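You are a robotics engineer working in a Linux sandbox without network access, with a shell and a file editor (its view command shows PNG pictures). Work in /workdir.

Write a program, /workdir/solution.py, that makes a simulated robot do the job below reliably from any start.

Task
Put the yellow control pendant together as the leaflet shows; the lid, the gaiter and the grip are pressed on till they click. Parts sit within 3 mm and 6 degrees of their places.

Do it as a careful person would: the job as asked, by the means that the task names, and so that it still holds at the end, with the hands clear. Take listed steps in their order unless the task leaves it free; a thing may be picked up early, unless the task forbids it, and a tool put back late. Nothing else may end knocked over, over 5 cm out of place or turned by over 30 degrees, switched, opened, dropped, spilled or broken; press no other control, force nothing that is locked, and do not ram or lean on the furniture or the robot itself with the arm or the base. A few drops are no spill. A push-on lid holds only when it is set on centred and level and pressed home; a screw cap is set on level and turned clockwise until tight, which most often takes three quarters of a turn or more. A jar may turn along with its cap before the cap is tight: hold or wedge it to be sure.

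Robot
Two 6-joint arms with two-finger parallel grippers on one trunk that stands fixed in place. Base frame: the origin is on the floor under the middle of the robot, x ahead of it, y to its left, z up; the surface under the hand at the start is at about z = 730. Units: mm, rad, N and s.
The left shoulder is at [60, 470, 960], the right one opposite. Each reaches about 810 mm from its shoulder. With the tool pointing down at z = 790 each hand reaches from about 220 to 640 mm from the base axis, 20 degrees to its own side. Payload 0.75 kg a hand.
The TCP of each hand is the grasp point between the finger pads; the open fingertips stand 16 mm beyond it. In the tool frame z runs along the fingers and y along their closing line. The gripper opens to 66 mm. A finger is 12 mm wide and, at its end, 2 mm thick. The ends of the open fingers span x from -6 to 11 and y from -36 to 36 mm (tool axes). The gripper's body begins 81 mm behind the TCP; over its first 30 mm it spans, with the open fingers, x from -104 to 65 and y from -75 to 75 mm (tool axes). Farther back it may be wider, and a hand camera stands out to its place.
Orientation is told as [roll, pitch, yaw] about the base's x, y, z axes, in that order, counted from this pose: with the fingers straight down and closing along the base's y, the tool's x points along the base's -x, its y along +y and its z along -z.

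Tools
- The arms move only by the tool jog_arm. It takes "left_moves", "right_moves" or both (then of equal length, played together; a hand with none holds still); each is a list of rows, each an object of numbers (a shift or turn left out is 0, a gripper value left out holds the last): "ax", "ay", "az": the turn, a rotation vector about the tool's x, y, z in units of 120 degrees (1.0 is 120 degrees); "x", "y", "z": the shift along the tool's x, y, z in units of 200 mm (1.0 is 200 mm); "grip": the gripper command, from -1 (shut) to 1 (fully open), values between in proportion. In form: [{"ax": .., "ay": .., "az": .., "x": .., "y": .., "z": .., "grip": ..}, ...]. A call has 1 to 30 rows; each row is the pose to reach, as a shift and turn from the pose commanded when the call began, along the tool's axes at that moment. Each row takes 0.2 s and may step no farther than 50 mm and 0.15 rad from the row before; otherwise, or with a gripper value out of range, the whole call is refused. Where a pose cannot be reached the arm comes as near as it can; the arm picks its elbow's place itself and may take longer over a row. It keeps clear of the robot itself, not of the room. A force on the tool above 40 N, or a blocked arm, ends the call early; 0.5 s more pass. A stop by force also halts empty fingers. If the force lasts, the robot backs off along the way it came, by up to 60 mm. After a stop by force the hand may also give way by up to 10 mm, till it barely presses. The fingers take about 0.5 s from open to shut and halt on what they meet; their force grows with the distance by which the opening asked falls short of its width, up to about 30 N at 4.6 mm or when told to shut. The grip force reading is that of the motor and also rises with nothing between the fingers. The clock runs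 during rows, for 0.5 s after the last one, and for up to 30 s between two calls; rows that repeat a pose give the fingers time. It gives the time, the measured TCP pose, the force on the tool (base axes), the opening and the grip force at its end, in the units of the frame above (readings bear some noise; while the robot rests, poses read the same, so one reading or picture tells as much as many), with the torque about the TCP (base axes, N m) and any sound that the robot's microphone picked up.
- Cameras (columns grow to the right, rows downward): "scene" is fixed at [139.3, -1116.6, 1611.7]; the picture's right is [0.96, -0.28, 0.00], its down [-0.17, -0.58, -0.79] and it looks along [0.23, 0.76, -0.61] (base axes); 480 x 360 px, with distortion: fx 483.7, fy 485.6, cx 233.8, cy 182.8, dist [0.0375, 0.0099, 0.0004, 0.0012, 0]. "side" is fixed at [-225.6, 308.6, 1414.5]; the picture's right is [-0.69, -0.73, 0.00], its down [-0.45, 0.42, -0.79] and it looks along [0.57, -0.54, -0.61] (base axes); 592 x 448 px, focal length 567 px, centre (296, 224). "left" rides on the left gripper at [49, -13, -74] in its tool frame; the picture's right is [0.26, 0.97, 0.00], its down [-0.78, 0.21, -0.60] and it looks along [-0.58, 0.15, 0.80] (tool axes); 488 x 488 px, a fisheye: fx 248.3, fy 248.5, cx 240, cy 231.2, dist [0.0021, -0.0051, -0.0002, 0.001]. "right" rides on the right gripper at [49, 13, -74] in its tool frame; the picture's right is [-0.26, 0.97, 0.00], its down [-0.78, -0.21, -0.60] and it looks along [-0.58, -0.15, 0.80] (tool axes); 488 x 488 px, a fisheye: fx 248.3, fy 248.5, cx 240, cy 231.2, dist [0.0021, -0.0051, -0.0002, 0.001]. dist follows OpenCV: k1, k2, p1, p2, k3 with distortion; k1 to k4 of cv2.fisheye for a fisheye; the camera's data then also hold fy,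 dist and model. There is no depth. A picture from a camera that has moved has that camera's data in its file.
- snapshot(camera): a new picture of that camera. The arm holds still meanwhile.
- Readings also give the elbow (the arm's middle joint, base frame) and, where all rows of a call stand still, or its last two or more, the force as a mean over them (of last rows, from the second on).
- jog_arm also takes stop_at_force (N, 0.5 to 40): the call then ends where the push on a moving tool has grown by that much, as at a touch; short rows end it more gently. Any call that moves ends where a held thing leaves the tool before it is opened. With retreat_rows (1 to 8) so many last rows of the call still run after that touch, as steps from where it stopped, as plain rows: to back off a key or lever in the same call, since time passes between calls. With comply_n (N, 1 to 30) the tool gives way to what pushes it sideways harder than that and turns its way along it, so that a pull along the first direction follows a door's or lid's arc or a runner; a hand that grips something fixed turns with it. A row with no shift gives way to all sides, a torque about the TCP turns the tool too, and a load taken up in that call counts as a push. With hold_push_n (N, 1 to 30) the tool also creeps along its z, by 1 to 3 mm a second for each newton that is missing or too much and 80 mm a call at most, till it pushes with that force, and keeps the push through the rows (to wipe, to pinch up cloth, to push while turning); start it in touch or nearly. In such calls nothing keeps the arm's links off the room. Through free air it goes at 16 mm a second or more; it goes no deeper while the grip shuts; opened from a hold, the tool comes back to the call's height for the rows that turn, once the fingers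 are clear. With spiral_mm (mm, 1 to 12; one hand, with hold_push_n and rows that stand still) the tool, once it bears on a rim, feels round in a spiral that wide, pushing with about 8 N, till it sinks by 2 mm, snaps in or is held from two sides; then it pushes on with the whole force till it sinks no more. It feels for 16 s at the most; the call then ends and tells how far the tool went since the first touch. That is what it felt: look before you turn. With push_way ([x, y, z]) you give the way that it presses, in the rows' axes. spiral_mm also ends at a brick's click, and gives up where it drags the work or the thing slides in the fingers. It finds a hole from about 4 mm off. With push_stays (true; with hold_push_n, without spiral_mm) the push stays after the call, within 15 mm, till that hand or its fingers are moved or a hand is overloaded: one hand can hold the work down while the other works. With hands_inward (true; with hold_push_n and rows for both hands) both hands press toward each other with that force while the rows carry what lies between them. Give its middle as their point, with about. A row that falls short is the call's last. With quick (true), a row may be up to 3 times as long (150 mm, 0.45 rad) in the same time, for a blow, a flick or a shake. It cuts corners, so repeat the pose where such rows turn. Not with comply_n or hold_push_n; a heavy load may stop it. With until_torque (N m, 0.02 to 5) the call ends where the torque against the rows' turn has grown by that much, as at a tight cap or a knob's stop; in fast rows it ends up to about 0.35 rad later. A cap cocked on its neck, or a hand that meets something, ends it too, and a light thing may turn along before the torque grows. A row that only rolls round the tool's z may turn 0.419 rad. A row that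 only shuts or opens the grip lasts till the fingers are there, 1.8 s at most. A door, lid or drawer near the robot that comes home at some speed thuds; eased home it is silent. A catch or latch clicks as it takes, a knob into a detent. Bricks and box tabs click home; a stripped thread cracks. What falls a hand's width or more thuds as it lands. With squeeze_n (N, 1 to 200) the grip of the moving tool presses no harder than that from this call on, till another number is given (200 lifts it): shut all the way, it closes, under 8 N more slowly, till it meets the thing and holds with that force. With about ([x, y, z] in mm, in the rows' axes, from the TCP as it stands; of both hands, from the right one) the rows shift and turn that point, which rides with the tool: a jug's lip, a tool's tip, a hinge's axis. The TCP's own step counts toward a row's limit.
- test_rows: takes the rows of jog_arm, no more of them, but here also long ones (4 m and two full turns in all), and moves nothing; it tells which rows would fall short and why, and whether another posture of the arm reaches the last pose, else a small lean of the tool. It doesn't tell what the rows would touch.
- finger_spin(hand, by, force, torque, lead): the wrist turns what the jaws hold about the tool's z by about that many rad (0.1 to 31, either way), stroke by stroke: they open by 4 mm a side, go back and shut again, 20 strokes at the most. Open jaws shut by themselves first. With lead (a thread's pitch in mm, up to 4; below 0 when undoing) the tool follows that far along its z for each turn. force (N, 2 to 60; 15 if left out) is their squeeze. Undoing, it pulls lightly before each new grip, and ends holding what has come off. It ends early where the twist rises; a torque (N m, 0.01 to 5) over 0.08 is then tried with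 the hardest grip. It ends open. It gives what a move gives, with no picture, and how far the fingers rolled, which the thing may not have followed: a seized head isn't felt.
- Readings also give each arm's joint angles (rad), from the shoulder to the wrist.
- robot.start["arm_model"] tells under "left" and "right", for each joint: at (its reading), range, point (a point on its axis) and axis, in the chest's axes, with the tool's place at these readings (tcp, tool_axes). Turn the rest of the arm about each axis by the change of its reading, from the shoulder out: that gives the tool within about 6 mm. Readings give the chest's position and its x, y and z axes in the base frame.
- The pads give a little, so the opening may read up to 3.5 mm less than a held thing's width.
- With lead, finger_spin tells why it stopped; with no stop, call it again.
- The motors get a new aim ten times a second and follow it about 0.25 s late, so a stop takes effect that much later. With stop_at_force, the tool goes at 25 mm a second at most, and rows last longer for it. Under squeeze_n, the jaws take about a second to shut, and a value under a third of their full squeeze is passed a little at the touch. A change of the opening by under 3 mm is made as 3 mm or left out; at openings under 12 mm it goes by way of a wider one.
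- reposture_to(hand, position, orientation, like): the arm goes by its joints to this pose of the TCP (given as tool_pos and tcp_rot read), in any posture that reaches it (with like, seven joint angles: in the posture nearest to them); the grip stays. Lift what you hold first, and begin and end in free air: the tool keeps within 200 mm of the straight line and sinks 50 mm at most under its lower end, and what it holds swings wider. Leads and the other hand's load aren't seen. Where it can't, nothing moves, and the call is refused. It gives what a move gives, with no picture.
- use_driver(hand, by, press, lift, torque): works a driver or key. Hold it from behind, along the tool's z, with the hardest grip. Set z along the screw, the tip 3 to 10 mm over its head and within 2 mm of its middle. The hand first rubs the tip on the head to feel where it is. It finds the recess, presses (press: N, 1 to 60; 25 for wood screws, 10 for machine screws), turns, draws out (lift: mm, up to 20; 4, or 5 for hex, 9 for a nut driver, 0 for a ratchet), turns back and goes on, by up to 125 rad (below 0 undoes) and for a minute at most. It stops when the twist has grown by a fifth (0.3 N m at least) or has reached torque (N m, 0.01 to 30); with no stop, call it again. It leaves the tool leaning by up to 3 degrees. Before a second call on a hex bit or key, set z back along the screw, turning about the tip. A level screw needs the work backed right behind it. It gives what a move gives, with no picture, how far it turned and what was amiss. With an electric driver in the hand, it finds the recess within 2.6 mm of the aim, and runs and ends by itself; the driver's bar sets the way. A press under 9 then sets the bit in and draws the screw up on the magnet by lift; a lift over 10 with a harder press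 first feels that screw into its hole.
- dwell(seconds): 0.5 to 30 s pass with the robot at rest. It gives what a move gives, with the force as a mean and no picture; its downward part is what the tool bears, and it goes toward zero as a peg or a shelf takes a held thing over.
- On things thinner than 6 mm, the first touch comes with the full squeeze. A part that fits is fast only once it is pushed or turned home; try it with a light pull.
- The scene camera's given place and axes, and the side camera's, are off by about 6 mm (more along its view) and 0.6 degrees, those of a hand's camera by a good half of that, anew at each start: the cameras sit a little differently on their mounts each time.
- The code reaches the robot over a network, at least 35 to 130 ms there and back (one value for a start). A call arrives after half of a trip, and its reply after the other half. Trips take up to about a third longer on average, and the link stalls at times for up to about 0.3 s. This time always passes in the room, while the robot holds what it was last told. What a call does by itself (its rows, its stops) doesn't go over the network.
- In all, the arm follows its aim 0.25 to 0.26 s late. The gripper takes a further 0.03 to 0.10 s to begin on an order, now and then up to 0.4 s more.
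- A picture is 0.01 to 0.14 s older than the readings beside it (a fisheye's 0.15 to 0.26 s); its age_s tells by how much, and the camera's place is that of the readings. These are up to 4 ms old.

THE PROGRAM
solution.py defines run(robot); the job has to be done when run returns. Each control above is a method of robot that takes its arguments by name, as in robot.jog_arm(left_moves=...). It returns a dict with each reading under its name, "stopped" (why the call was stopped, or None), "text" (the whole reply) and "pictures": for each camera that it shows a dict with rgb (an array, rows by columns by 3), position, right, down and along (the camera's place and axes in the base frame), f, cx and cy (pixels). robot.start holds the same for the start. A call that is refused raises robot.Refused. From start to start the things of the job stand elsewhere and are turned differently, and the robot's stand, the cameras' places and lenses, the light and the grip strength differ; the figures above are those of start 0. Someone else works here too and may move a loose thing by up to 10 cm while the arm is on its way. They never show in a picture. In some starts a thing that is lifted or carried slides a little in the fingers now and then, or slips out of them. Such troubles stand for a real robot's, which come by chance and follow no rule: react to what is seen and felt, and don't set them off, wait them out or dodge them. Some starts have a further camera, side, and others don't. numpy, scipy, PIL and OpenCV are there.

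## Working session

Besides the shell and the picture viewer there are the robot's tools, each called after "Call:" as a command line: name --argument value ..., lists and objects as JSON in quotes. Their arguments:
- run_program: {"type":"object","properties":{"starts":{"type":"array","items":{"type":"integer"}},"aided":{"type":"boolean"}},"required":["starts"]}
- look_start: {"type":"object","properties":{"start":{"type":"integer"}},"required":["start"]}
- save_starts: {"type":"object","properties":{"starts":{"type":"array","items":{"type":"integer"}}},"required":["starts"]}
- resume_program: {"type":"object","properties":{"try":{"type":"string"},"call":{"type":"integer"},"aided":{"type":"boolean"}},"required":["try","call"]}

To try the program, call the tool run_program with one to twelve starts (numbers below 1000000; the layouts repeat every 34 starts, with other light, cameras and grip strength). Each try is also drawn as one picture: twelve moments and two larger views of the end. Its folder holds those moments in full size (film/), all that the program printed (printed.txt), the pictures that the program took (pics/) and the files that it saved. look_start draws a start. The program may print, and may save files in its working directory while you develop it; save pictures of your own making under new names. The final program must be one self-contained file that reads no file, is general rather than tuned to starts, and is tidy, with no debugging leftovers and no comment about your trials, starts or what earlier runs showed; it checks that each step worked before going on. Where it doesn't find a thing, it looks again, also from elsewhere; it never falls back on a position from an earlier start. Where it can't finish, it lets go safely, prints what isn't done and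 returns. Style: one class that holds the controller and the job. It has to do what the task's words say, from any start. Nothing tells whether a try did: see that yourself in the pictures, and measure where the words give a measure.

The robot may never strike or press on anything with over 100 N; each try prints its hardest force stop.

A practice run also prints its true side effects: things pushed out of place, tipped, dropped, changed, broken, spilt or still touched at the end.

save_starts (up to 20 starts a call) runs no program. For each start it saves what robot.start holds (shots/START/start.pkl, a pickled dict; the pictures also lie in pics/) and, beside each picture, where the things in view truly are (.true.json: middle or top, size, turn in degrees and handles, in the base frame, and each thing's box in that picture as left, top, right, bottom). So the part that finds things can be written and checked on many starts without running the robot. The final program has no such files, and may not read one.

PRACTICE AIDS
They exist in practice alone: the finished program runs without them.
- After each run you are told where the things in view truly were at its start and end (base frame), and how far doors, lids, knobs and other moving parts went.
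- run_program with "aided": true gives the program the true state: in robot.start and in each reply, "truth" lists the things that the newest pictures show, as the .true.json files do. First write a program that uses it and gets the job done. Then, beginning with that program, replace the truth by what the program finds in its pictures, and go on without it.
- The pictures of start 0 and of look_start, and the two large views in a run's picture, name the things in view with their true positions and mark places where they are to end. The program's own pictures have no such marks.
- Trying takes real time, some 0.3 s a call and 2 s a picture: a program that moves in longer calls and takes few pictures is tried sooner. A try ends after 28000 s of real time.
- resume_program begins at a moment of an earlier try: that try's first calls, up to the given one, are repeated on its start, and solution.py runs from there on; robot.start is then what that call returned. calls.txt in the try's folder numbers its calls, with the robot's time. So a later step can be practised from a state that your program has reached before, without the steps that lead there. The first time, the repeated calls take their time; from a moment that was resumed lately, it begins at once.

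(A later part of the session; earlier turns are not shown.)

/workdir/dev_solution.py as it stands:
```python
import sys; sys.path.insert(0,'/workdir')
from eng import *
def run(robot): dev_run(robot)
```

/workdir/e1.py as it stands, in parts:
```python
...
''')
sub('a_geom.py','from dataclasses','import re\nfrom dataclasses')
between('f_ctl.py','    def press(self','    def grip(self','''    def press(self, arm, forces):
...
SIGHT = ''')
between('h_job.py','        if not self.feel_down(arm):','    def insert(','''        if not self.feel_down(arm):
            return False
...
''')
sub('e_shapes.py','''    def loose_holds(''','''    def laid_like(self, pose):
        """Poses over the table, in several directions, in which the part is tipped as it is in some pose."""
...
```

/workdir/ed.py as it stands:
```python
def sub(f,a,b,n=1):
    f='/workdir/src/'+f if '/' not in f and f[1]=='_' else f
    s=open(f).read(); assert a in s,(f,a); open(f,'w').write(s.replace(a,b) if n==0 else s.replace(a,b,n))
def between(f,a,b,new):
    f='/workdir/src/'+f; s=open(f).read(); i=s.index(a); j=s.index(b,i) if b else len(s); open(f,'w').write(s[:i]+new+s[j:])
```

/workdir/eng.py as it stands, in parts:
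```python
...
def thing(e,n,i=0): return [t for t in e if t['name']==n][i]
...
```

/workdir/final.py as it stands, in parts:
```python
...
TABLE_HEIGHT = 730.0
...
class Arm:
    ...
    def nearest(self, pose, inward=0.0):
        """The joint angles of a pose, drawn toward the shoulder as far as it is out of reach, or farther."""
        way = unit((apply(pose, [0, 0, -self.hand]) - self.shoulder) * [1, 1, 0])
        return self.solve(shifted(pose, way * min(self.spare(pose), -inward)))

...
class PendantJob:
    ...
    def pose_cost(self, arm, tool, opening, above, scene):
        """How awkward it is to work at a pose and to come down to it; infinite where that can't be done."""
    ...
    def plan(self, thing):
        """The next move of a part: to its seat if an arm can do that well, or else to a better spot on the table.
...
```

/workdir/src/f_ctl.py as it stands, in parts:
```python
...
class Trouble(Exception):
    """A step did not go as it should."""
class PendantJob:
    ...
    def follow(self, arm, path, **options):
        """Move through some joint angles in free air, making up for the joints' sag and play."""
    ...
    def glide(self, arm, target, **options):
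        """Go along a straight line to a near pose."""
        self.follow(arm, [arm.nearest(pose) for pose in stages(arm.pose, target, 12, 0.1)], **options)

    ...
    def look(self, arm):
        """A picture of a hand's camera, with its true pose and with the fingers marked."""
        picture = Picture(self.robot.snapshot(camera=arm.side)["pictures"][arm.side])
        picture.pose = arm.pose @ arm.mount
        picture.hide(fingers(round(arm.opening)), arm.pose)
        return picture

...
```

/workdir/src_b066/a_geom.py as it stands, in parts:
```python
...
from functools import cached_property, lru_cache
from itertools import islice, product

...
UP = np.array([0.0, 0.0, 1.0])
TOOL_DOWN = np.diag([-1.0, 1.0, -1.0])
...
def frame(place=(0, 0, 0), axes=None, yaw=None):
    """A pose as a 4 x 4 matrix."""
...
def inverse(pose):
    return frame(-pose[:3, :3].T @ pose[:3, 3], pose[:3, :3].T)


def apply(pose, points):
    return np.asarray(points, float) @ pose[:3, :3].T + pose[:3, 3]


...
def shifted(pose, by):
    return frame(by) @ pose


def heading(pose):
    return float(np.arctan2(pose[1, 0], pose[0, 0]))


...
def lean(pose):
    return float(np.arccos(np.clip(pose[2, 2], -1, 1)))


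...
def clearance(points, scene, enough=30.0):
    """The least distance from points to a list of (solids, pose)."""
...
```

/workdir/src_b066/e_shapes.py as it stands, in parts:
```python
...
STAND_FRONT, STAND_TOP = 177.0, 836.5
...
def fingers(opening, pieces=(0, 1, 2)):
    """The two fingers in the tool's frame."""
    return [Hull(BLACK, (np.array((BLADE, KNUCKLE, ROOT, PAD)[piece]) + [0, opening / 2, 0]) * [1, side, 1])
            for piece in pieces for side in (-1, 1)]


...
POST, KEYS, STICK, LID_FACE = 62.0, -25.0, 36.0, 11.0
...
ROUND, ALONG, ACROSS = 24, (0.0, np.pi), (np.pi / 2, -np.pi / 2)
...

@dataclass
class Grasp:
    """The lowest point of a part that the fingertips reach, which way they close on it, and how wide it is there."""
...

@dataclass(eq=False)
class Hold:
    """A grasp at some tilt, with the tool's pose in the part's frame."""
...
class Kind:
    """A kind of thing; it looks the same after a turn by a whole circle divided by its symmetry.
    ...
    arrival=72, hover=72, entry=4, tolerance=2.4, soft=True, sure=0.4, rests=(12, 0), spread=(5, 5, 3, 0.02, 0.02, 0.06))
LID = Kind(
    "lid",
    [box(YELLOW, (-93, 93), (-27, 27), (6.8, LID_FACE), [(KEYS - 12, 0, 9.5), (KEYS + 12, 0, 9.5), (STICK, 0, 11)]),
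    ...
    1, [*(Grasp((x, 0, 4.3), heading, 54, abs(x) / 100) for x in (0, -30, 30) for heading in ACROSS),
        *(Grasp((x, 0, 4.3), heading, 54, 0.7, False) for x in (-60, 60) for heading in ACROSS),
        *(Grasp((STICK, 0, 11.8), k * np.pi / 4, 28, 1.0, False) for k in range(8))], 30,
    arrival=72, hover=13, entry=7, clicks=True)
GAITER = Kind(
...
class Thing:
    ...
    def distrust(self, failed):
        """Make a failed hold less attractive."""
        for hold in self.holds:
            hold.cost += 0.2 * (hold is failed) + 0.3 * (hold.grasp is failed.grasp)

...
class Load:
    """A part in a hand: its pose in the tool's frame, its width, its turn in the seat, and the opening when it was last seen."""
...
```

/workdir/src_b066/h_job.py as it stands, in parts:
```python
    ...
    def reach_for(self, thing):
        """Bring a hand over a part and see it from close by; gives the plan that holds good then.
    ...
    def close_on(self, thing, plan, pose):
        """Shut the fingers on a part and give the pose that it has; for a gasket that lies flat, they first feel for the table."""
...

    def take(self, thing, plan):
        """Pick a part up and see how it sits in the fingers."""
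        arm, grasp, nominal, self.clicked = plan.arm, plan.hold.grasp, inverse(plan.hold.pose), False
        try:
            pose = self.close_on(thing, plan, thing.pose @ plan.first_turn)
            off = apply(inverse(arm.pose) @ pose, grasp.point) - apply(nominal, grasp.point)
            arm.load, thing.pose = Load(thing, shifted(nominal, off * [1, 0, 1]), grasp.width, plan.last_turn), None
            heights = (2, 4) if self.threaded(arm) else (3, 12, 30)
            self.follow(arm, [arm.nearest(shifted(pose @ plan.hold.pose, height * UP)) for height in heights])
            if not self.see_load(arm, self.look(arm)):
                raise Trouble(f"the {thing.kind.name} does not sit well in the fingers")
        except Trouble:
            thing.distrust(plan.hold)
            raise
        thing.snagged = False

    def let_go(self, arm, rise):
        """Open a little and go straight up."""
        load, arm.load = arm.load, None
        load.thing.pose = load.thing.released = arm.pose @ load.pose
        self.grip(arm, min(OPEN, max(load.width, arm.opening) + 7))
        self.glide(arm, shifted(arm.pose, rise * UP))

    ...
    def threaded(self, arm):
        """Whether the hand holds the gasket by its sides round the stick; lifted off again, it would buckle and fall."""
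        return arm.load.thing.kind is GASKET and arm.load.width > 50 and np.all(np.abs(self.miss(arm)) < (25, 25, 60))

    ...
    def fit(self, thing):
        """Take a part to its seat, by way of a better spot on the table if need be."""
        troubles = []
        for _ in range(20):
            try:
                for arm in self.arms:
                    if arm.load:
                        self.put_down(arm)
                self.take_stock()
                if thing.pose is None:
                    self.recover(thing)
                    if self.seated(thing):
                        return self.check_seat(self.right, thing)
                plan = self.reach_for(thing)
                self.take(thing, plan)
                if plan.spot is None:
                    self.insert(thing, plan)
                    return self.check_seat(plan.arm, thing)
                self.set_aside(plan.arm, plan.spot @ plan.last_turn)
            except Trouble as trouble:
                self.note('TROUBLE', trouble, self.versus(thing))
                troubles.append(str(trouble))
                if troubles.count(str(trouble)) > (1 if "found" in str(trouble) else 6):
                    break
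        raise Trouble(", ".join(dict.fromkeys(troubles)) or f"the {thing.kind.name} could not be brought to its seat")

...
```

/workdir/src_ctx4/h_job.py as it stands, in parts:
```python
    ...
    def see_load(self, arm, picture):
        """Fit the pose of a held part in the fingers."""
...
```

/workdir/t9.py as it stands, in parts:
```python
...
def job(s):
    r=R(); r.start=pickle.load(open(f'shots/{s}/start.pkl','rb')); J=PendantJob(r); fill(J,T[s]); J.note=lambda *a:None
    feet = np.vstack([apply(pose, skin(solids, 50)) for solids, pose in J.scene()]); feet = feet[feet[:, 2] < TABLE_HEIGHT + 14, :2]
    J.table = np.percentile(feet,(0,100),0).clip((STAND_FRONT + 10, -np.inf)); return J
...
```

```bash
cd /workdir && python - <<'E'
from ed import *
sub('a_geom.py','from itertools import islice, product','from itertools import islice, product, takewhile')
sub('e_shapes.py','''LID = Kind(
''','''NECKS = [Grasp((STICK, 0, 11.8), k * np.pi / 4, 28, 1.0, False) for k in range(8)]
LID = Kind(
''')
sub('e_shapes.py','''        *(Grasp((x, 0, 4.3), heading, 54, 0.7, False) for x in (-60, 60) for heading in ACROSS),
        *(Grasp((STICK, 0, 11.8), k * np.pi / 4, 28, 1.0, False) for k in range(8))], 30,
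''','''        *(Grasp((x, 0, 4.3), heading, 54, 0.7, False) for x in (-60, 60) for heading in ACROSS), *NECKS], 30,
''')
sub('e_shapes.py','''@dataclass
class Grasp:''','''@dataclass(eq=False)
class Grasp:''')
between('h_job.py','    def take(self, thing, plan):','    def let_go(','''    def seize(self, thing, plan):
        """Make a part the load of a hand, where it lies; gives the pose that it has."""
        arm, grasp, nominal, self.clicked = plan.arm, plan.hold.grasp, inverse(plan.hold.pose), False
        pose = self.close_on(thing, plan, thing.pose @ plan.first_turn)
        off = apply(inverse(arm.pose) @ pose, grasp.point) - apply(nominal, grasp.point)
        arm.load, thing.pose = Load(thing, shifted(nominal, off * [1, 0, 1]), grasp.width, plan.last_turn), None
        return pose

    def take(self, thing, plan):
        """Pick a part up and see how it sits in the fingers."""
        arm = plan.arm
        try:
            tool = self.seize(thing, plan) @ plan.hold.pose
            heights = (2, 4) if self.threaded(arm) else (3, 12, 30)
            self.follow(arm, [arm.nearest(shifted(tool, height * UP)) for height in heights])
            if not self.see_load(arm, self.look(arm)):
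                raise Trouble(f"the {thing.kind.name} does not sit well in the fingers")
        except Trouble:
            thing.distrust(plan.hold)
            raise
        thing.snagged = False

    def way_out(self, lid, plan):
        """How far the lid can be slid out from beside the stand, where the hand has room only to hold its short neck."""
        scene = self.scene(lid)

        def free(out):
            pose = shifted(lid.pose, [out, 0, 0])
            return (clearance(apply(pose, LID.bulk), scene) > 6
                    and self.pose_cost(plan.arm, pose @ plan.hold.pose, plan.hold.grasp.width + 7, 25, scene) < np.inf)

        if plan.hold.grasp not in NECKS or lid.pose[2, 3] > TABLE_HEIGHT + 4:
            return 0
        return max(takewhile(free, np.arange(15, STAND_FRONT + 115 - lid.pose[0, 3], 5)), default=0)

    def draw_out(self, lid, plan, out):
        """Slide the lid over the table to where it can be taken by its sides."""
        tool = self.seize(lid, plan) @ plan.hold.pose
        self.glide(plan.arm, shifted(tool, [out, 0, 0]))
        self.note('drawn', out, (plan.arm.pose - tool)[:3, 3], plan.arm.force, plan.arm.opening)
        self.let_go(plan.arm, 30)

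''')
sub('h_job.py','''                plan = self.reach_for(thing)
                self.take(thing, plan)
''','''                plan = self.reach_for(thing)
                if out := self.way_out(thing, plan):
                    self.draw_out(thing, plan, out)
                    continue
                self.take(thing, plan)
''')
E
cat > t68.py <<'E'
from t9 import *
print=builtins.print
rng=np.random.default_rng(0)
for s in range(34):
    J=job(s)
    for p in J.parts[:7]: p.pose=p.goal
    lid=J.parts[7]; o='%d lid (%d,%d,%d)'%(s,*lid.pose[:2,3],np.degrees(heading(lid.pose))); show=False
    if lid.pose[0,3]>285: continue
    for k in range(5):
        pl=J.plan(lid); out=J.way_out(lid,pl)
        o+=' | %s w%d x%d c%.1f t%d'%(pl.arm.side[0],pl.hold.grasp.width,pl.hold.grasp.point[0],pl.cost,round(np.degrees(lean(pl.hold.pose@frame(axes=TOOL_DOWN)))))
        if out: lid.pose=shifted(lid.pose,[out,0,0]); o+=' DRAG %d'%out; continue
        if pl.spot is None: break
        lid.pose=pl.spot; o+='>(%d,%d,%d)'%(*pl.spot[:2,3],np.degrees(heading(pl.spot)))
    print(o,flush=True)
E
time python t68.py
```

```text
1 lid (230,62,-91) | r w28 x36 c2.1 t0 DRAG 60 | r w54 x0 c0.7 t10
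3 lid (263,131,-69) | r w54 x30 c1.4 t19
4 lid (267,94,-94) | r w54 x0 c1.0 t10
5 lid (272,114,-101) | r w54 x0 c1.2 t19
6 lid (273,95,91) | r w54 x0 c0.9 t19
9 lid (269,81,-102) | r w54 x0 c0.9 t10
12 lid (271,86,-82) | r w54 x0 c0.8 t10
15 lid (214,33,-78) | l w28 x36 c2.2 t10 DRAG 65 | r w54 x0 c0.7 t0
19 lid (233,175,-117) | l w54 x-60 c2.2 t10>(271,-11,-90) | r w54 x0 c0.6 t0
22 lid (239,111,-99) | l w28 x36 c2.1 t0 DRAG 50 | r w54 x30 c1.1 t10
23 lid (266,26,86) | r w54 x0 c0.7 t0
28 lid (227,16,-102) | r w28 x36 c2.2 t10 DRAG 40 | r w54 x0 c0.7 t0
30 lid (238,62,-84) | r w28 x36 c2.1 t0 DRAG 50 | r w54 x0 c0.8 t10
33 lid (256,42,-109) | r w54 x-30 c1.5 t10
real	1m0.951s
user	1m2.255s
sys	0m0.394s
```

```bash
cd /workdir && cp dev_solution.py solution.py
```

```text
(no output)
```

Call:
run_program --starts '[253,287,436,443,457,464,470,472,477,491,498,504]' --aided true

```text
start 253: the program ran to its end; ended at 1235 s after 667 calls; force stops 0; side effects: none; picture: runs/067_start253/film.png
truly, at the start (base frame, mm): pendant case middle [372.0, -198.0, 754.0], turned -90.0 degrees; slot grommet middle [332.0, -490.0, 739.0], turned -131.0 degrees; damper ring middle [499.0, -418.0, 736.0], turned 19.0 degrees; slot grommet middle [387.0, -375.0, 739.0], turned 78.0 degrees; damper ring middle [226.0, -371.0, 736.0], turned -149.0 degrees; joystick board middle [372.0, 131.0, 777.0], turned 72.0 degrees; rubber keypad middle [355.0, -435.0, 744.0], turned 146.0 degrees; lid gasket middle [435.0, 53.0, 744.0], turned -96.0 degrees; clamp collar middle [256.0, -271.0, 734.0], turned -78.0 degrees; pendant lid middle [214.0, 33.0, 738.0], turned -78.0 degrees; stick gaiter middle [473.0, -236.0, 747.0], turned 159.0 degrees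; stick grip middle [233.0, -184.0, 743.0], turned 165.0 degrees; wooden board rest middle [397.0, 57.0, 736.0], turned -96.0 degrees; pendant leaflet middle [642.0, -231.0, 863.0], turned -87.0 degrees
truly, at the end (base frame, mm): pendant case middle [372.0, -198.0, 754.0], turned -90.0 degrees; slot grommet middle [372.0, -108.0, 765.0], turned 90.0 degrees; damper ring middle [372.0, -136.0, 752.0], turned -82.0 degrees; slot grommet middle [372.0, -288.0, 765.0], turned 90.0 degrees; damper ring middle [373.0, -260.0, 752.0], turned 34.0 degrees; joystick board middle [372.0, -199.0, 795.0], turned -90.0 degrees; rubber keypad middle [372.0, -173.0, 774.0], turned 90.0 degrees; lid gasket middle [372.0, -198.0, 776.0], turned 90.0 degrees; clamp collar middle [372.0, -233.0, 791.0], turned 90.0 degrees; pendant lid middle [372.0, -198.0, 779.0], turned -90.0 degrees; stick gaiter middle [372.0, -233.0, 800.0], turned -160.0 degrees; stick grip middle [372.0, -234.0, 832.0], turned 163.0 degrees; wooden board rest middle [397.0, 56.0, 736.0], turned -96.0 degrees; pendant leaflet middle [642.0, -231.0, 863.0], turned -87.0 degrees
[858.9] the lid slipped out of the fingers
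[1125.1] the collar slipped out of the fingers
The pendant is put together. cpu 121

start 287: the program ran to its end; ended at 976 s after 568 calls; force stops 0; side effects: none; picture: runs/067_start287/film.png
truly, at the start (base frame, mm): pendant case middle [372.0, -198.0, 754.0], turned -90.0 degrees; slot grommet middle [332.0, -490.0, 739.0], turned -131.0 degrees; damper ring middle [499.0, -419.0, 736.0], turned 19.0 degrees; slot grommet middle [387.0, -375.0, 739.0], turned 78.0 degrees; damper ring middle [226.0, -371.0, 736.0], turned -149.0 degrees; joystick board middle [372.0, 131.0, 777.0], turned 72.0 degrees; rubber keypad middle [355.0, -435.0, 744.0], turned 146.0 degrees; lid gasket middle [435.0, 53.0, 744.0], turned -96.0 degrees; clamp collar middle [256.0, -271.0, 734.0], turned -78.0 degrees; pendant lid middle [214.0, 33.0, 738.0], turned -78.0 degrees; stick gaiter middle [473.0, -236.0, 747.0], turned 159.0 degrees; stick grip middle [233.0, -185.0, 743.0], turned 165.0 degrees; wooden board rest middle [397.0, 57.0, 736.0], turned -96.0 degrees; pendant leaflet middle [642.0, -231.0, 863.0], turned -87.0 degrees
truly, at the end (base frame, mm): pendant case middle [372.0, -198.0, 754.0], turned -90.0 degrees; slot grommet middle [372.0, -108.0, 765.0], turned 90.0 degrees; damper ring middle [372.0, -136.0, 752.0], turned 82.0 degrees; slot grommet middle [373.0, -288.0, 765.0], turned 90.0 degrees; damper ring middle [373.0, -260.0, 752.0], turned 33.0 degrees; joystick board middle [372.0, -198.0, 795.0], turned -90.0 degrees; rubber keypad middle [372.0, -173.0, 774.0], turned 90.0 degrees; lid gasket middle [372.0, -198.0, 776.0], turned 90.0 degrees; clamp collar middle [373.0, -233.0, 791.0], turned 80.0 degrees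; pendant lid middle [372.0, -198.0, 779.0], turned -90.0 degrees; stick gaiter middle [372.0, -233.0, 800.0], turned -161.0 degrees; stick grip middle [372.0, -233.0, 832.0], turned 165.0 degrees; wooden board rest middle [396.0, 56.0, 736.0], turned -96.0 degrees; pendant leaflet middle [642.0, -231.0, 863.0], turned -87.0 degrees
The pendant is put together. cpu 89

start 436: the program ran to its end; ended at 1085 s after 628 calls; force stops 0; side effects: none; picture: runs/067_start436/film.png
truly, at the start (base frame, mm): pendant case middle [370.0, -210.0, 754.0], turned -90.0 degrees; slot grommet middle [289.0, -158.0, 739.0], turned 173.0 degrees; damper ring middle [271.0, -541.0, 736.0], turned -173.0 degrees; slot grommet middle [286.0, -211.0, 739.0], turned 93.0 degrees; damper ring middle [378.0, -434.0, 736.0], turned 173.0 degrees; joystick board middle [338.0, 10.0, 779.0], turned 106.0 degrees; rubber keypad middle [449.0, -390.0, 744.0], turned 128.0 degrees; lid gasket middle [437.0, 47.0, 744.0], turned -83.0 degrees; clamp collar middle [215.0, -227.0, 734.0], turned -44.0 degrees; pendant lid middle [227.0, 16.0, 738.0], turned -103.0 degrees; stick gaiter middle [288.0, -403.0, 747.0], turned -95.0 degrees; stick grip middle [288.0, -275.0, 743.0], turned -69.0 degrees; wooden board rest middle [399.0, 42.0, 736.0], turned -83.0 degrees; pendant leaflet middle [633.0, -165.0, 863.0], turned -84.0 degrees
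truly, at the end (base frame, mm): pendant case middle [370.0, -210.0, 754.0], turned -90.0 degrees; slot grommet middle [370.0, -300.0, 765.0], turned 90.0 degrees; damper ring middle [370.0, -148.0, 752.0], turned 143.0 degrees; slot grommet middle [370.0, -120.0, 765.0], turned 90.0 degrees; damper ring middle [370.0, -272.0, 752.0], turned 154.0 degrees; joystick board middle [370.0, -209.0, 795.0], turned -90.0 degrees; rubber keypad middle [370.0, -185.0, 774.0], turned -90.0 degrees; lid gasket middle [370.0, -210.0, 776.0], turned 90.0 degrees; clamp collar middle [370.0, -245.0, 791.0], turned 151.0 degrees; pendant lid middle [370.0, -210.0, 779.0], turned -90.0 degrees; stick gaiter middle [370.0, -245.0, 800.0], turned -126.0 degrees; stick grip middle [370.0, -244.0, 832.0], turned 47.0 degrees; wooden board rest middle [397.0, 41.0, 736.0], turned -82.0 degrees; pendant leaflet middle [633.0, -165.0, 863.0], turned -84.0 degrees
[497.9] the keypad slipped out of the fingers
[670.8] the gasket lies askew
The pendant is put together. cpu 115

start 443: the program ran to its end; ended at 1268 s after 704 calls; force stops 0; side effects: none; picture: runs/067_start443/film.png
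truly, at the start (base frame, mm): pendant case middle [422.0, -137.0, 754.0], turned -88.0 degrees; slot grommet middle [538.0, -35.0, 739.0], turned -10.0 degrees; damper ring middle [467.0, -327.0, 736.0], turned 80.0 degrees; slot grommet middle [344.0, -366.0, 739.0], turned -177.0 degrees; damper ring middle [546.0, -383.0, 736.0], turned -89.0 degrees; joystick board middle [383.0, 105.0, 778.0], turned 113.0 degrees; rubber keypad middle [472.0, -463.0, 744.0], turned 76.0 degrees; lid gasket middle [509.0, 106.0, 744.0], turned -82.0 degrees; clamp collar middle [322.0, -99.0, 734.0], turned 81.0 degrees; pendant lid middle [230.0, 62.0, 738.0], turned -91.0 degrees; stick gaiter middle [526.0, -201.0, 747.0], turned -99.0 degrees; stick grip middle [247.0, -153.0, 743.0], turned 177.0 degrees; wooden board rest middle [471.0, 101.0, 736.0], turned -82.0 degrees; pendant leaflet middle [668.0, -139.0, 863.0], turned -90.0 degrees
truly, at the end (base frame, mm): pendant case middle [422.0, -137.0, 754.0], turned -88.0 degrees; slot grommet middle [425.0, -227.0, 765.0], turned 92.0 degrees; damper ring middle [424.0, -200.0, 752.0], turned 148.0 degrees; slot grommet middle [420.0, -47.0, 765.0], turned -88.0 degrees; damper ring middle [420.0, -75.0, 752.0], turned 40.0 degrees; joystick board middle [423.0, -137.0, 795.0], turned -88.0 degrees; rubber keypad middle [421.0, -112.0, 774.0], turned -88.0 degrees; lid gasket middle [423.0, -137.0, 776.0], turned 92.0 degrees; clamp collar middle [423.0, -172.0, 791.0], turned 62.0 degrees; pendant lid middle [422.0, -137.0, 779.0], turned -88.0 degrees; stick gaiter middle [423.0, -172.0, 800.0], turned -5.0 degrees; stick grip middle [424.0, -172.0, 832.0], turned 155.0 degrees; wooden board rest middle [472.0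, 100.0, 736.0], turned -82.0 degrees; pendant leaflet middle [668.0, -139.0, 863.0], turned -90.0 degrees
[672.6] the keypad lies askew
[851.9] the gasket slipped out of the fingers
The pendant is put together. cpu 137

start 457: the program ran to its end; ended at 1068 s after 611 calls; force stops 0; side effects: none; picture: runs/067_start457/film.png
truly, at the start (base frame, mm): pendant case middle [372.0, -198.0, 754.0], turned -90.0 degrees; slot grommet middle [332.0, -490.0, 739.0], turned -131.0 degrees; damper ring middle [499.0, -418.0, 736.0], turned 19.0 degrees; slot grommet middle [387.0, -375.0, 739.0], turned 78.0 degrees; damper ring middle [226.0, -371.0, 736.0], turned -149.0 degrees; joystick board middle [372.0, 131.0, 777.0], turned 72.0 degrees; rubber keypad middle [355.0, -435.0, 744.0], turned 146.0 degrees; lid gasket middle [435.0, 53.0, 744.0], turned -96.0 degrees; clamp collar middle [256.0, -271.0, 734.0], turned -78.0 degrees; pendant lid middle [214.0, 33.0, 738.0], turned -78.0 degrees; stick gaiter middle [473.0, -236.0, 747.0], turned 159.0 degrees; stick grip middle [233.0, -184.0, 743.0], turned 165.0 degrees; wooden board rest middle [397.0, 57.0, 736.0], turned -96.0 degrees; pendant leaflet middle [642.0, -231.0, 863.0], turned -87.0 degrees
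truly, at the end (base frame, mm): pendant case middle [372.0, -198.0, 754.0], turned -90.0 degrees; slot grommet middle [372.0, -108.0, 765.0], turned 90.0 degrees; damper ring middle [372.0, -136.0, 752.0], turned -125.0 degrees; slot grommet middle [373.0, -288.0, 765.0], turned 90.0 degrees; damper ring middle [373.0, -260.0, 752.0], turned 30.0 degrees; joystick board middle [373.0, -198.0, 795.0], turned -90.0 degrees; rubber keypad middle [373.0, -173.0, 774.0], turned 90.0 degrees; lid gasket middle [373.0, -198.0, 776.0], turned 90.0 degrees; clamp collar middle [372.0, -233.0, 791.0], turned 81.0 degrees; pendant lid middle [372.0, -198.0, 779.0], turned -90.0 degrees; stick gaiter middle [373.0, -233.0, 800.0], turned 121.0 degrees; stick grip middle [373.0, -233.0, 832.0], turned 165.0 degrees; wooden board rest middle [395.0, 56.0, 736.0], turned -96.0 degrees; pendant leaflet middle [642.0, -231.0, 863.0], turned -87.0 degrees
[675.3] the gasket lies askew
The pendant is put together. cpu 93

start 464: the program ran to its end; ended at 1074 s after 600 calls; force stops 0; side effects: none; picture: runs/067_start464/film.png
truly, at the start (base frame, mm): pendant case middle [417.0, -125.0, 754.0], turned 89.0 degrees; slot grommet middle [463.0, -297.0, 739.0], turned 90.0 degrees; damper ring middle [512.0, -53.0, 736.0], turned 57.0 degrees; slot grommet middle [535.0, -239.0, 739.0], turned -163.0 degrees; damper ring middle [320.0, -414.0, 736.0], turned 44.0 degrees; joystick board middle [368.0, 46.0, 767.0], turned 174.0 degrees; rubber keypad middle [308.0, -47.0, 744.0], turned 48.0 degrees; lid gasket middle [478.0, 125.0, 744.0], turned -90.0 degrees; clamp collar middle [338.0, -349.0, 734.0], turned 45.0 degrees; pendant lid middle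 [239.0, 111.0, 738.0], turned -99.0 degrees; stick gaiter middle [449.0, -371.0, 747.0], turned 21.0 degrees; stick grip middle [302.0, -245.0, 743.0], turned -92.0 degrees; wooden board rest middle [440.0, 125.0, 736.0], turned -90.0 degrees; pendant leaflet middle [704.0, -120.0, 863.0], turned -104.0 degrees
truly, at the end (base frame, mm): pendant case middle [417.0, -125.0, 754.0], turned 89.0 degrees; slot grommet middle [416.0, -215.0, 765.0], turned -91.0 degrees; damper ring middle [419.0, -63.0, 752.0], turned 11.0 degrees; slot grommet middle [419.0, -35.0, 765.0], turned 89.0 degrees; damper ring middle [416.0, -187.0, 752.0], turned 117.0 degrees; joystick board middle [417.0, -125.0, 795.0], turned 89.0 degrees; rubber keypad middle [416.0, -149.0, 774.0], turned 89.0 degrees; lid gasket middle [417.0, -125.0, 776.0], turned 89.0 degrees; clamp collar middle [418.0, -90.0, 791.0], turned 140.0 degrees; pendant lid middle [417.0, -125.0, 779.0], turned 89.0 degrees; stick gaiter middle [418.0, -90.0, 800.0], turned -56.0 degrees; stick grip middle [418.0, -90.0, 832.0], turned 2.0 degrees; wooden board rest middle [440.0, 125.0, 736.0], turned -90.0 degrees
The pendant is put together. cpu 96

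start 470: the program ran to its end; ended at 909 s after 546 calls; force stops 0; side effects: none; picture: runs/067_start470/film.png
truly, at the start (base frame, mm): pendant case middle [370.0, -210.0, 754.0], turned -90.0 degrees; slot grommet middle [289.0, -158.0, 739.0], turned 173.0 degrees; damper ring middle [271.0, -541.0, 736.0], turned -173.0 degrees; slot grommet middle [286.0, -211.0, 739.0], turned 93.0 degrees; damper ring middle [378.0, -434.0, 736.0], turned 173.0 degrees; joystick board middle [338.0, 10.0, 779.0], turned 106.0 degrees; rubber keypad middle [449.0, -390.0, 744.0], turned 128.0 degrees; lid gasket middle [437.0, 47.0, 744.0], turned -83.0 degrees; clamp collar middle [215.0, -227.0, 734.0], turned -44.0 degrees; pendant lid middle [227.0, 16.0, 738.0], turned -102.0 degrees; stick gaiter middle [288.0, -403.0, 747.0], turned -95.0 degrees; stick grip middle [288.0, -275.0, 743.0], turned -69.0 degrees; wooden board rest middle [399.0, 42.0, 736.0], turned -83.0 degrees; pendant leaflet middle [633.0, -165.0, 863.0], turned -84.0 degrees
truly, at the end (base frame, mm): pendant case middle [370.0, -210.0, 754.0], turned -90.0 degrees; slot grommet middle [370.0, -300.0, 765.0], turned 90.0 degrees; damper ring middle [370.0, -148.0, 752.0], turned 142.0 degrees; slot grommet middle [370.0, -120.0, 765.0], turned -90.0 degrees; damper ring middle [370.0, -272.0, 752.0], turned 158.0 degrees; joystick board middle [370.0, -209.0, 795.0], turned -90.0 degrees; rubber keypad middle [370.0, -185.0, 774.0], turned -90.0 degrees; lid gasket middle [370.0, -210.0, 776.0], turned 90.0 degrees; clamp collar middle [370.0, -244.0, 791.0], turned 46.0 degrees; pendant lid middle [370.0, -210.0, 779.0], turned -90.0 degrees; stick gaiter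 middle [370.0, -245.0, 800.0], turned -65.0 degrees; stick grip middle [370.0, -244.0, 832.0], turned 57.0 degrees; wooden board rest middle [396.0, 42.0, 736.0], turned -82.0 degrees; pendant leaflet middle [633.0, -165.0, 863.0], turned -84.0 degrees
The pendant is put together. cpu 82

start 472: the program ran to its end; ended at 1168 s after 651 calls; force stops 0; side effects: none; picture: runs/067_start472/film.png
truly, at the start (base frame, mm): pendant case middle [420.0, -160.0, 754.0], turned -90.0 degrees; slot grommet middle [533.0, -188.0, 739.0], turned -102.0 degrees; damper ring middle [331.0, -75.0, 736.0], turned 32.0 degrees; slot grommet middle [252.0, -331.0, 739.0], turned 1.0 degrees; damper ring middle [310.0, -144.0, 736.0], turned 156.0 degrees; joystick board middle [373.0, 147.0, 778.0], turned 90.0 degrees; rubber keypad middle [465.0, -340.0, 744.0], turned 97.0 degrees; lid gasket middle [448.0, 70.0, 744.0], turned -102.0 degrees; clamp collar middle [280.0, -249.0, 734.0], turned -30.0 degrees; pendant lid middle [238.0, 62.0, 738.0], turned -84.0 degrees; stick gaiter middle [400.0, -394.0, 747.0], turned -81.0 degrees; stick grip middle [282.0, -430.0, 743.0], turned 66.0 degrees; wooden board rest middle [411.0, 78.0, 736.0], turned -102.0 degrees; pendant leaflet middle [694.0, -105.0, 863.0], turned -98.0 degrees
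truly, at the end (base frame, mm): pendant case middle [420.0, -160.0, 754.0], turned -90.0 degrees; slot grommet middle [420.0, -70.0, 765.0], turned -91.0 degrees; damper ring middle [420.0, -222.0, 752.0], turned 103.0 degrees; slot grommet middle [420.0, -250.0, 765.0], turned 90.0 degrees; damper ring middle [420.0, -98.0, 752.0], turned 52.0 degrees; joystick board middle [420.0, -160.0, 795.0], turned -90.0 degrees; rubber keypad middle [420.0, -135.0, 774.0], turned -90.0 degrees; lid gasket middle [420.0, -160.0, 776.0], turned -90.0 degrees; clamp collar middle [420.0, -195.0, 791.0], turned 108.0 degrees; pendant lid middle [420.0, -160.0, 779.0], turned -90.0 degrees; stick gaiter middle [420.0, -195.0, 800.0], turned -22.0 degrees; stick grip middle [420.0, -195.0, 832.0], turned -109.0 degrees; wooden board rest middle [410.0, 77.0, 736.0], turned -103.0 degrees; pendant leaflet middle [694.0, -105.0, 863.0], turned -98.0 degrees
[848.6] the case is not where it was
The pendant is put together. cpu 123

start 477: the program ran to its end; ended at 1359 s after 743 calls; force stops 0; side effects: none; picture: runs/067_start477/film.png
truly, at the start (base frame, mm): pendant case middle [422.0, -137.0, 754.0], turned -88.0 degrees; slot grommet middle [538.0, -35.0, 739.0], turned -10.0 degrees; damper ring middle [467.0, -327.0, 736.0], turned 80.0 degrees; slot grommet middle [344.0, -366.0, 739.0], turned -177.0 degrees; damper ring middle [546.0, -383.0, 736.0], turned -89.0 degrees; joystick board middle [383.0, 105.0, 778.0], turned 113.0 degrees; rubber keypad middle [472.0, -463.0, 744.0], turned 76.0 degrees; lid gasket middle [509.0, 106.0, 744.0], turned -82.0 degrees; clamp collar middle [322.0, -99.0, 734.0], turned 81.0 degrees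; pendant lid middle [230.0, 62.0, 738.0], turned -91.0 degrees; stick gaiter middle [526.0, -201.0, 747.0], turned -99.0 degrees; stick grip middle [247.0, -153.0, 743.0], turned 177.0 degrees; wooden board rest middle [471.0, 101.0, 736.0], turned -82.0 degrees; pendant leaflet middle [668.0, -139.0, 863.0], turned -90.0 degrees; jig leaflet middle [45.0, -741.0, 863.0], turned 0.0 degrees
truly, at the end (base frame, mm): pendant case middle [423.0, -137.0, 754.0], turned -88.0 degrees; slot grommet middle [426.0, -227.0, 765.0], turned 92.0 degrees; slot grommet middle [420.0, -48.0, 765.0], turned -88.0 degrees; damper ring middle [420.0, -75.0, 752.0], turned 19.0 degrees; joystick board middle [422.0, -138.0, 795.0], turned -88.0 degrees; rubber keypad middle [420.0, -113.0, 776.0], turned -88.0 degrees; lid gasket middle [423.0, -137.0, 776.0], turned -88.0 degrees; clamp collar middle [424.0, -173.0, 791.0], turned -156.0 degrees; pendant lid middle [423.0, -137.0, 779.0], turned -88.0 degrees; stick gaiter middle [424.0, -172.0, 800.0], turned -64.0 degrees; stick grip middle [423.0, -173.0, 832.0], turned 150.0 degrees; wooden board rest middle [470.0, 102.0, 736.0], turned -82.0 degrees; pendant leaflet middle [668.0, -139.0, 863.0], turned -90.0 degrees
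[675.9] the gasket slipped out of the fingers
[741.9] the fingers got no good hold of the gasket
[831.9] the gasket slipped out of the fingers
[893.5] the gasket slipped out of the fingers
[937.5] the fingers got no good hold of the gasket
The pendant is put together. cpu 167

start 491: the program ran to its end; ended at 1271 s after 704 calls; force stops 0; side effects: none; picture: runs/067_start491/film.png
truly, at the start (base frame, mm): pendant case middle [372.0, -198.0, 754.0], turned -90.0 degrees; slot grommet middle [332.0, -490.0, 739.0], turned -131.0 degrees; damper ring middle [499.0, -419.0, 736.0], turned 19.0 degrees; slot grommet middle [387.0, -375.0, 739.0], turned 78.0 degrees; damper ring middle [226.0, -371.0, 736.0], turned -149.0 degrees; joystick board middle [372.0, 131.0, 777.0], turned 72.0 degrees; rubber keypad middle [355.0, -435.0, 744.0], turned 146.0 degrees; lid gasket middle [435.0, 53.0, 744.0], turned -96.0 degrees; clamp collar middle [256.0, -271.0, 734.0], turned -78.0 degrees; pendant lid middle [214.0, 33.0, 738.0], turned -78.0 degrees; stick gaiter middle [473.0, -236.0, 747.0], turned 159.0 degrees; stick grip middle [233.0, -185.0, 743.0], turned 165.0 degrees; wooden board rest middle [397.0, 57.0, 736.0], turned -96.0 degrees; pendant leaflet middle [642.0, -231.0, 863.0], turned -87.0 degrees
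truly, at the end (base frame, mm): pendant case middle [372.0, -198.0, 754.0], turned -90.0 degrees; slot grommet middle [371.0, -108.0, 765.0], turned 90.0 degrees; damper ring middle [372.0, -136.0, 752.0], turned 83.0 degrees; slot grommet middle [373.0, -288.0, 765.0], turned 90.0 degrees; damper ring middle [373.0, -260.0, 752.0], turned 56.0 degrees; joystick board middle [372.0, -198.0, 795.0], turned -90.0 degrees; rubber keypad middle [372.0, -173.0, 774.0], turned 89.0 degrees; lid gasket middle [373.0, -199.0, 776.0], turned 90.0 degrees; clamp collar middle [373.0, -233.0, 791.0], turned 17.0 degrees; pendant lid middle [372.0, -198.0, 779.0], turned -90.0 degrees; stick gaiter middle [373.0, -233.0, 800.0], turned -9.0 degrees; stick grip middle [372.0, -233.0, 832.0], turned 164.0 degrees; wooden board rest middle [395.0, 54.0, 736.0], turned -96.0 degrees; pendant leaflet middle [642.0, -231.0, 863.0], turned -87.0 degrees
[770.1] the gasket lies askew
[1017.4] the fingers got no good hold of the gaiter
The pendant is put together. cpu 105

start 498: the program ran to its end; ended at 1034 s after 619 calls; force stops 0; side effects: none; picture: runs/067_start498/film.png
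truly, at the start (base frame, mm): pendant case middle [417.0, -125.0, 754.0], turned 89.0 degrees; slot grommet middle [463.0, -297.0, 739.0], turned 90.0 degrees; damper ring middle [512.0, -53.0, 736.0], turned 57.0 degrees; slot grommet middle [535.0, -239.0, 739.0], turned -163.0 degrees; damper ring middle [320.0, -414.0, 736.0], turned 44.0 degrees; joystick board middle [368.0, 46.0, 767.0], turned 174.0 degrees; rubber keypad middle [308.0, -47.0, 744.0], turned 48.0 degrees; lid gasket middle [478.0, 125.0, 744.0], turned -90.0 degrees; clamp collar middle [338.0, -349.0, 734.0], turned 45.0 degrees; pendant lid middle [239.0, 111.0, 738.0], turned -99.0 degrees; stick gaiter middle [449.0, -371.0, 747.0], turned 21.0 degrees; stick grip middle [302.0, -245.0, 743.0], turned -92.0 degrees; wooden board rest middle [440.0, 125.0, 736.0], turned -90.0 degrees; pendant leaflet middle [704.0, -120.0, 863.0], turned -104.0 degrees
truly, at the end (base frame, mm): pendant case middle [417.0, -125.0, 754.0], turned 89.0 degrees; slot grommet middle [415.0, -215.0, 765.0], turned -92.0 degrees; damper ring middle [419.0, -63.0, 752.0], turned 8.0 degrees; slot grommet middle [419.0, -35.0, 765.0], turned 89.0 degrees; joystick board middle [418.0, -125.0, 795.0], turned 89.0 degrees; rubber keypad middle [417.0, -149.0, 774.0], turned 89.0 degrees; lid gasket middle [417.0, -125.0, 776.0], turned -91.0 degrees; clamp collar middle [418.0, -89.0, 791.0], turned 55.0 degrees; pendant lid middle [417.0, -125.0, 779.0], turned 89.0 degrees; stick gaiter middle [418.0, -90.0, 800.0], turned 156.0 degrees; stick grip middle [418.0, -90.0, 832.0], turned -4.0 degrees; wooden board rest middle [440.0, 125.0, 736.0], turned -90.0 degrees; pendant leaflet middle [704.0, -120.0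, 863.0], turned -104.0 degrees
[262.7] the fingers got no good hold of the damper ring
The pendant is put together. cpu 89

start 504: the program ran to its end; ended at 1093 s after 628 calls; force stops 0; side effects: none; picture: runs/067_start504/film.png
truly, at the start (base frame, mm): pendant case middle [370.0, -210.0, 754.0], turned -90.0 degrees; slot grommet middle [289.0, -158.0, 739.0], turned 173.0 degrees; damper ring middle [271.0, -541.0, 736.0], turned -173.0 degrees; slot grommet middle [286.0, -211.0, 739.0], turned 93.0 degrees; damper ring middle [378.0, -434.0, 736.0], turned 173.0 degrees; joystick board middle [338.0, 10.0, 779.0], turned 106.0 degrees; rubber keypad middle [449.0, -390.0, 744.0], turned 128.0 degrees; lid gasket middle [437.0, 47.0, 744.0], turned -83.0 degrees; clamp collar middle [215.0, -227.0, 734.0], turned -44.0 degrees; pendant lid middle [227.0, 16.0, 738.0], turned -103.0 degrees; stick gaiter middle [288.0, -403.0, 747.0], turned -95.0 degrees; stick grip middle [288.0, -275.0, 743.0], turned -69.0 degrees; wooden board rest middle [399.0, 42.0, 736.0], turned -83.0 degrees; pendant leaflet middle [633.0, -165.0, 863.0], turned -84.0 degrees
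truly, at the end (base frame, mm): pendant case middle [370.0, -210.0, 754.0], turned -90.0 degrees; slot grommet middle [370.0, -300.0, 765.0], turned 90.0 degrees; damper ring middle [370.0, -148.0, 752.0], turned 142.0 degrees; slot grommet middle [370.0, -120.0, 765.0], turned -90.0 degrees; damper ring middle [370.0, -272.0, 752.0], turned 153.0 degrees; joystick board middle [369.0, -210.0, 795.0], turned -90.0 degrees; rubber keypad middle [369.0, -186.0, 774.0], turned -90.0 degrees; lid gasket middle [370.0, -210.0, 776.0], turned 90.0 degrees; clamp collar middle [370.0, -246.0, 791.0], turned -138.0 degrees; pendant lid middle [370.0, -210.0, 779.0], turned -90.0 degrees; stick gaiter middle [370.0, -245.0, 800.0], turned -137.0 degrees; stick grip middle [369.0, -245.0, 832.0], turned 43.0 degrees; wooden board rest middle [398.0, 41.0, 736.0], turned -83.0 degrees; pendant leaflet middle [633.0, -165.0, 863.0], turned -84.0 degrees
[735.1] the gasket lies askew
The pendant is put together. cpu 126
```

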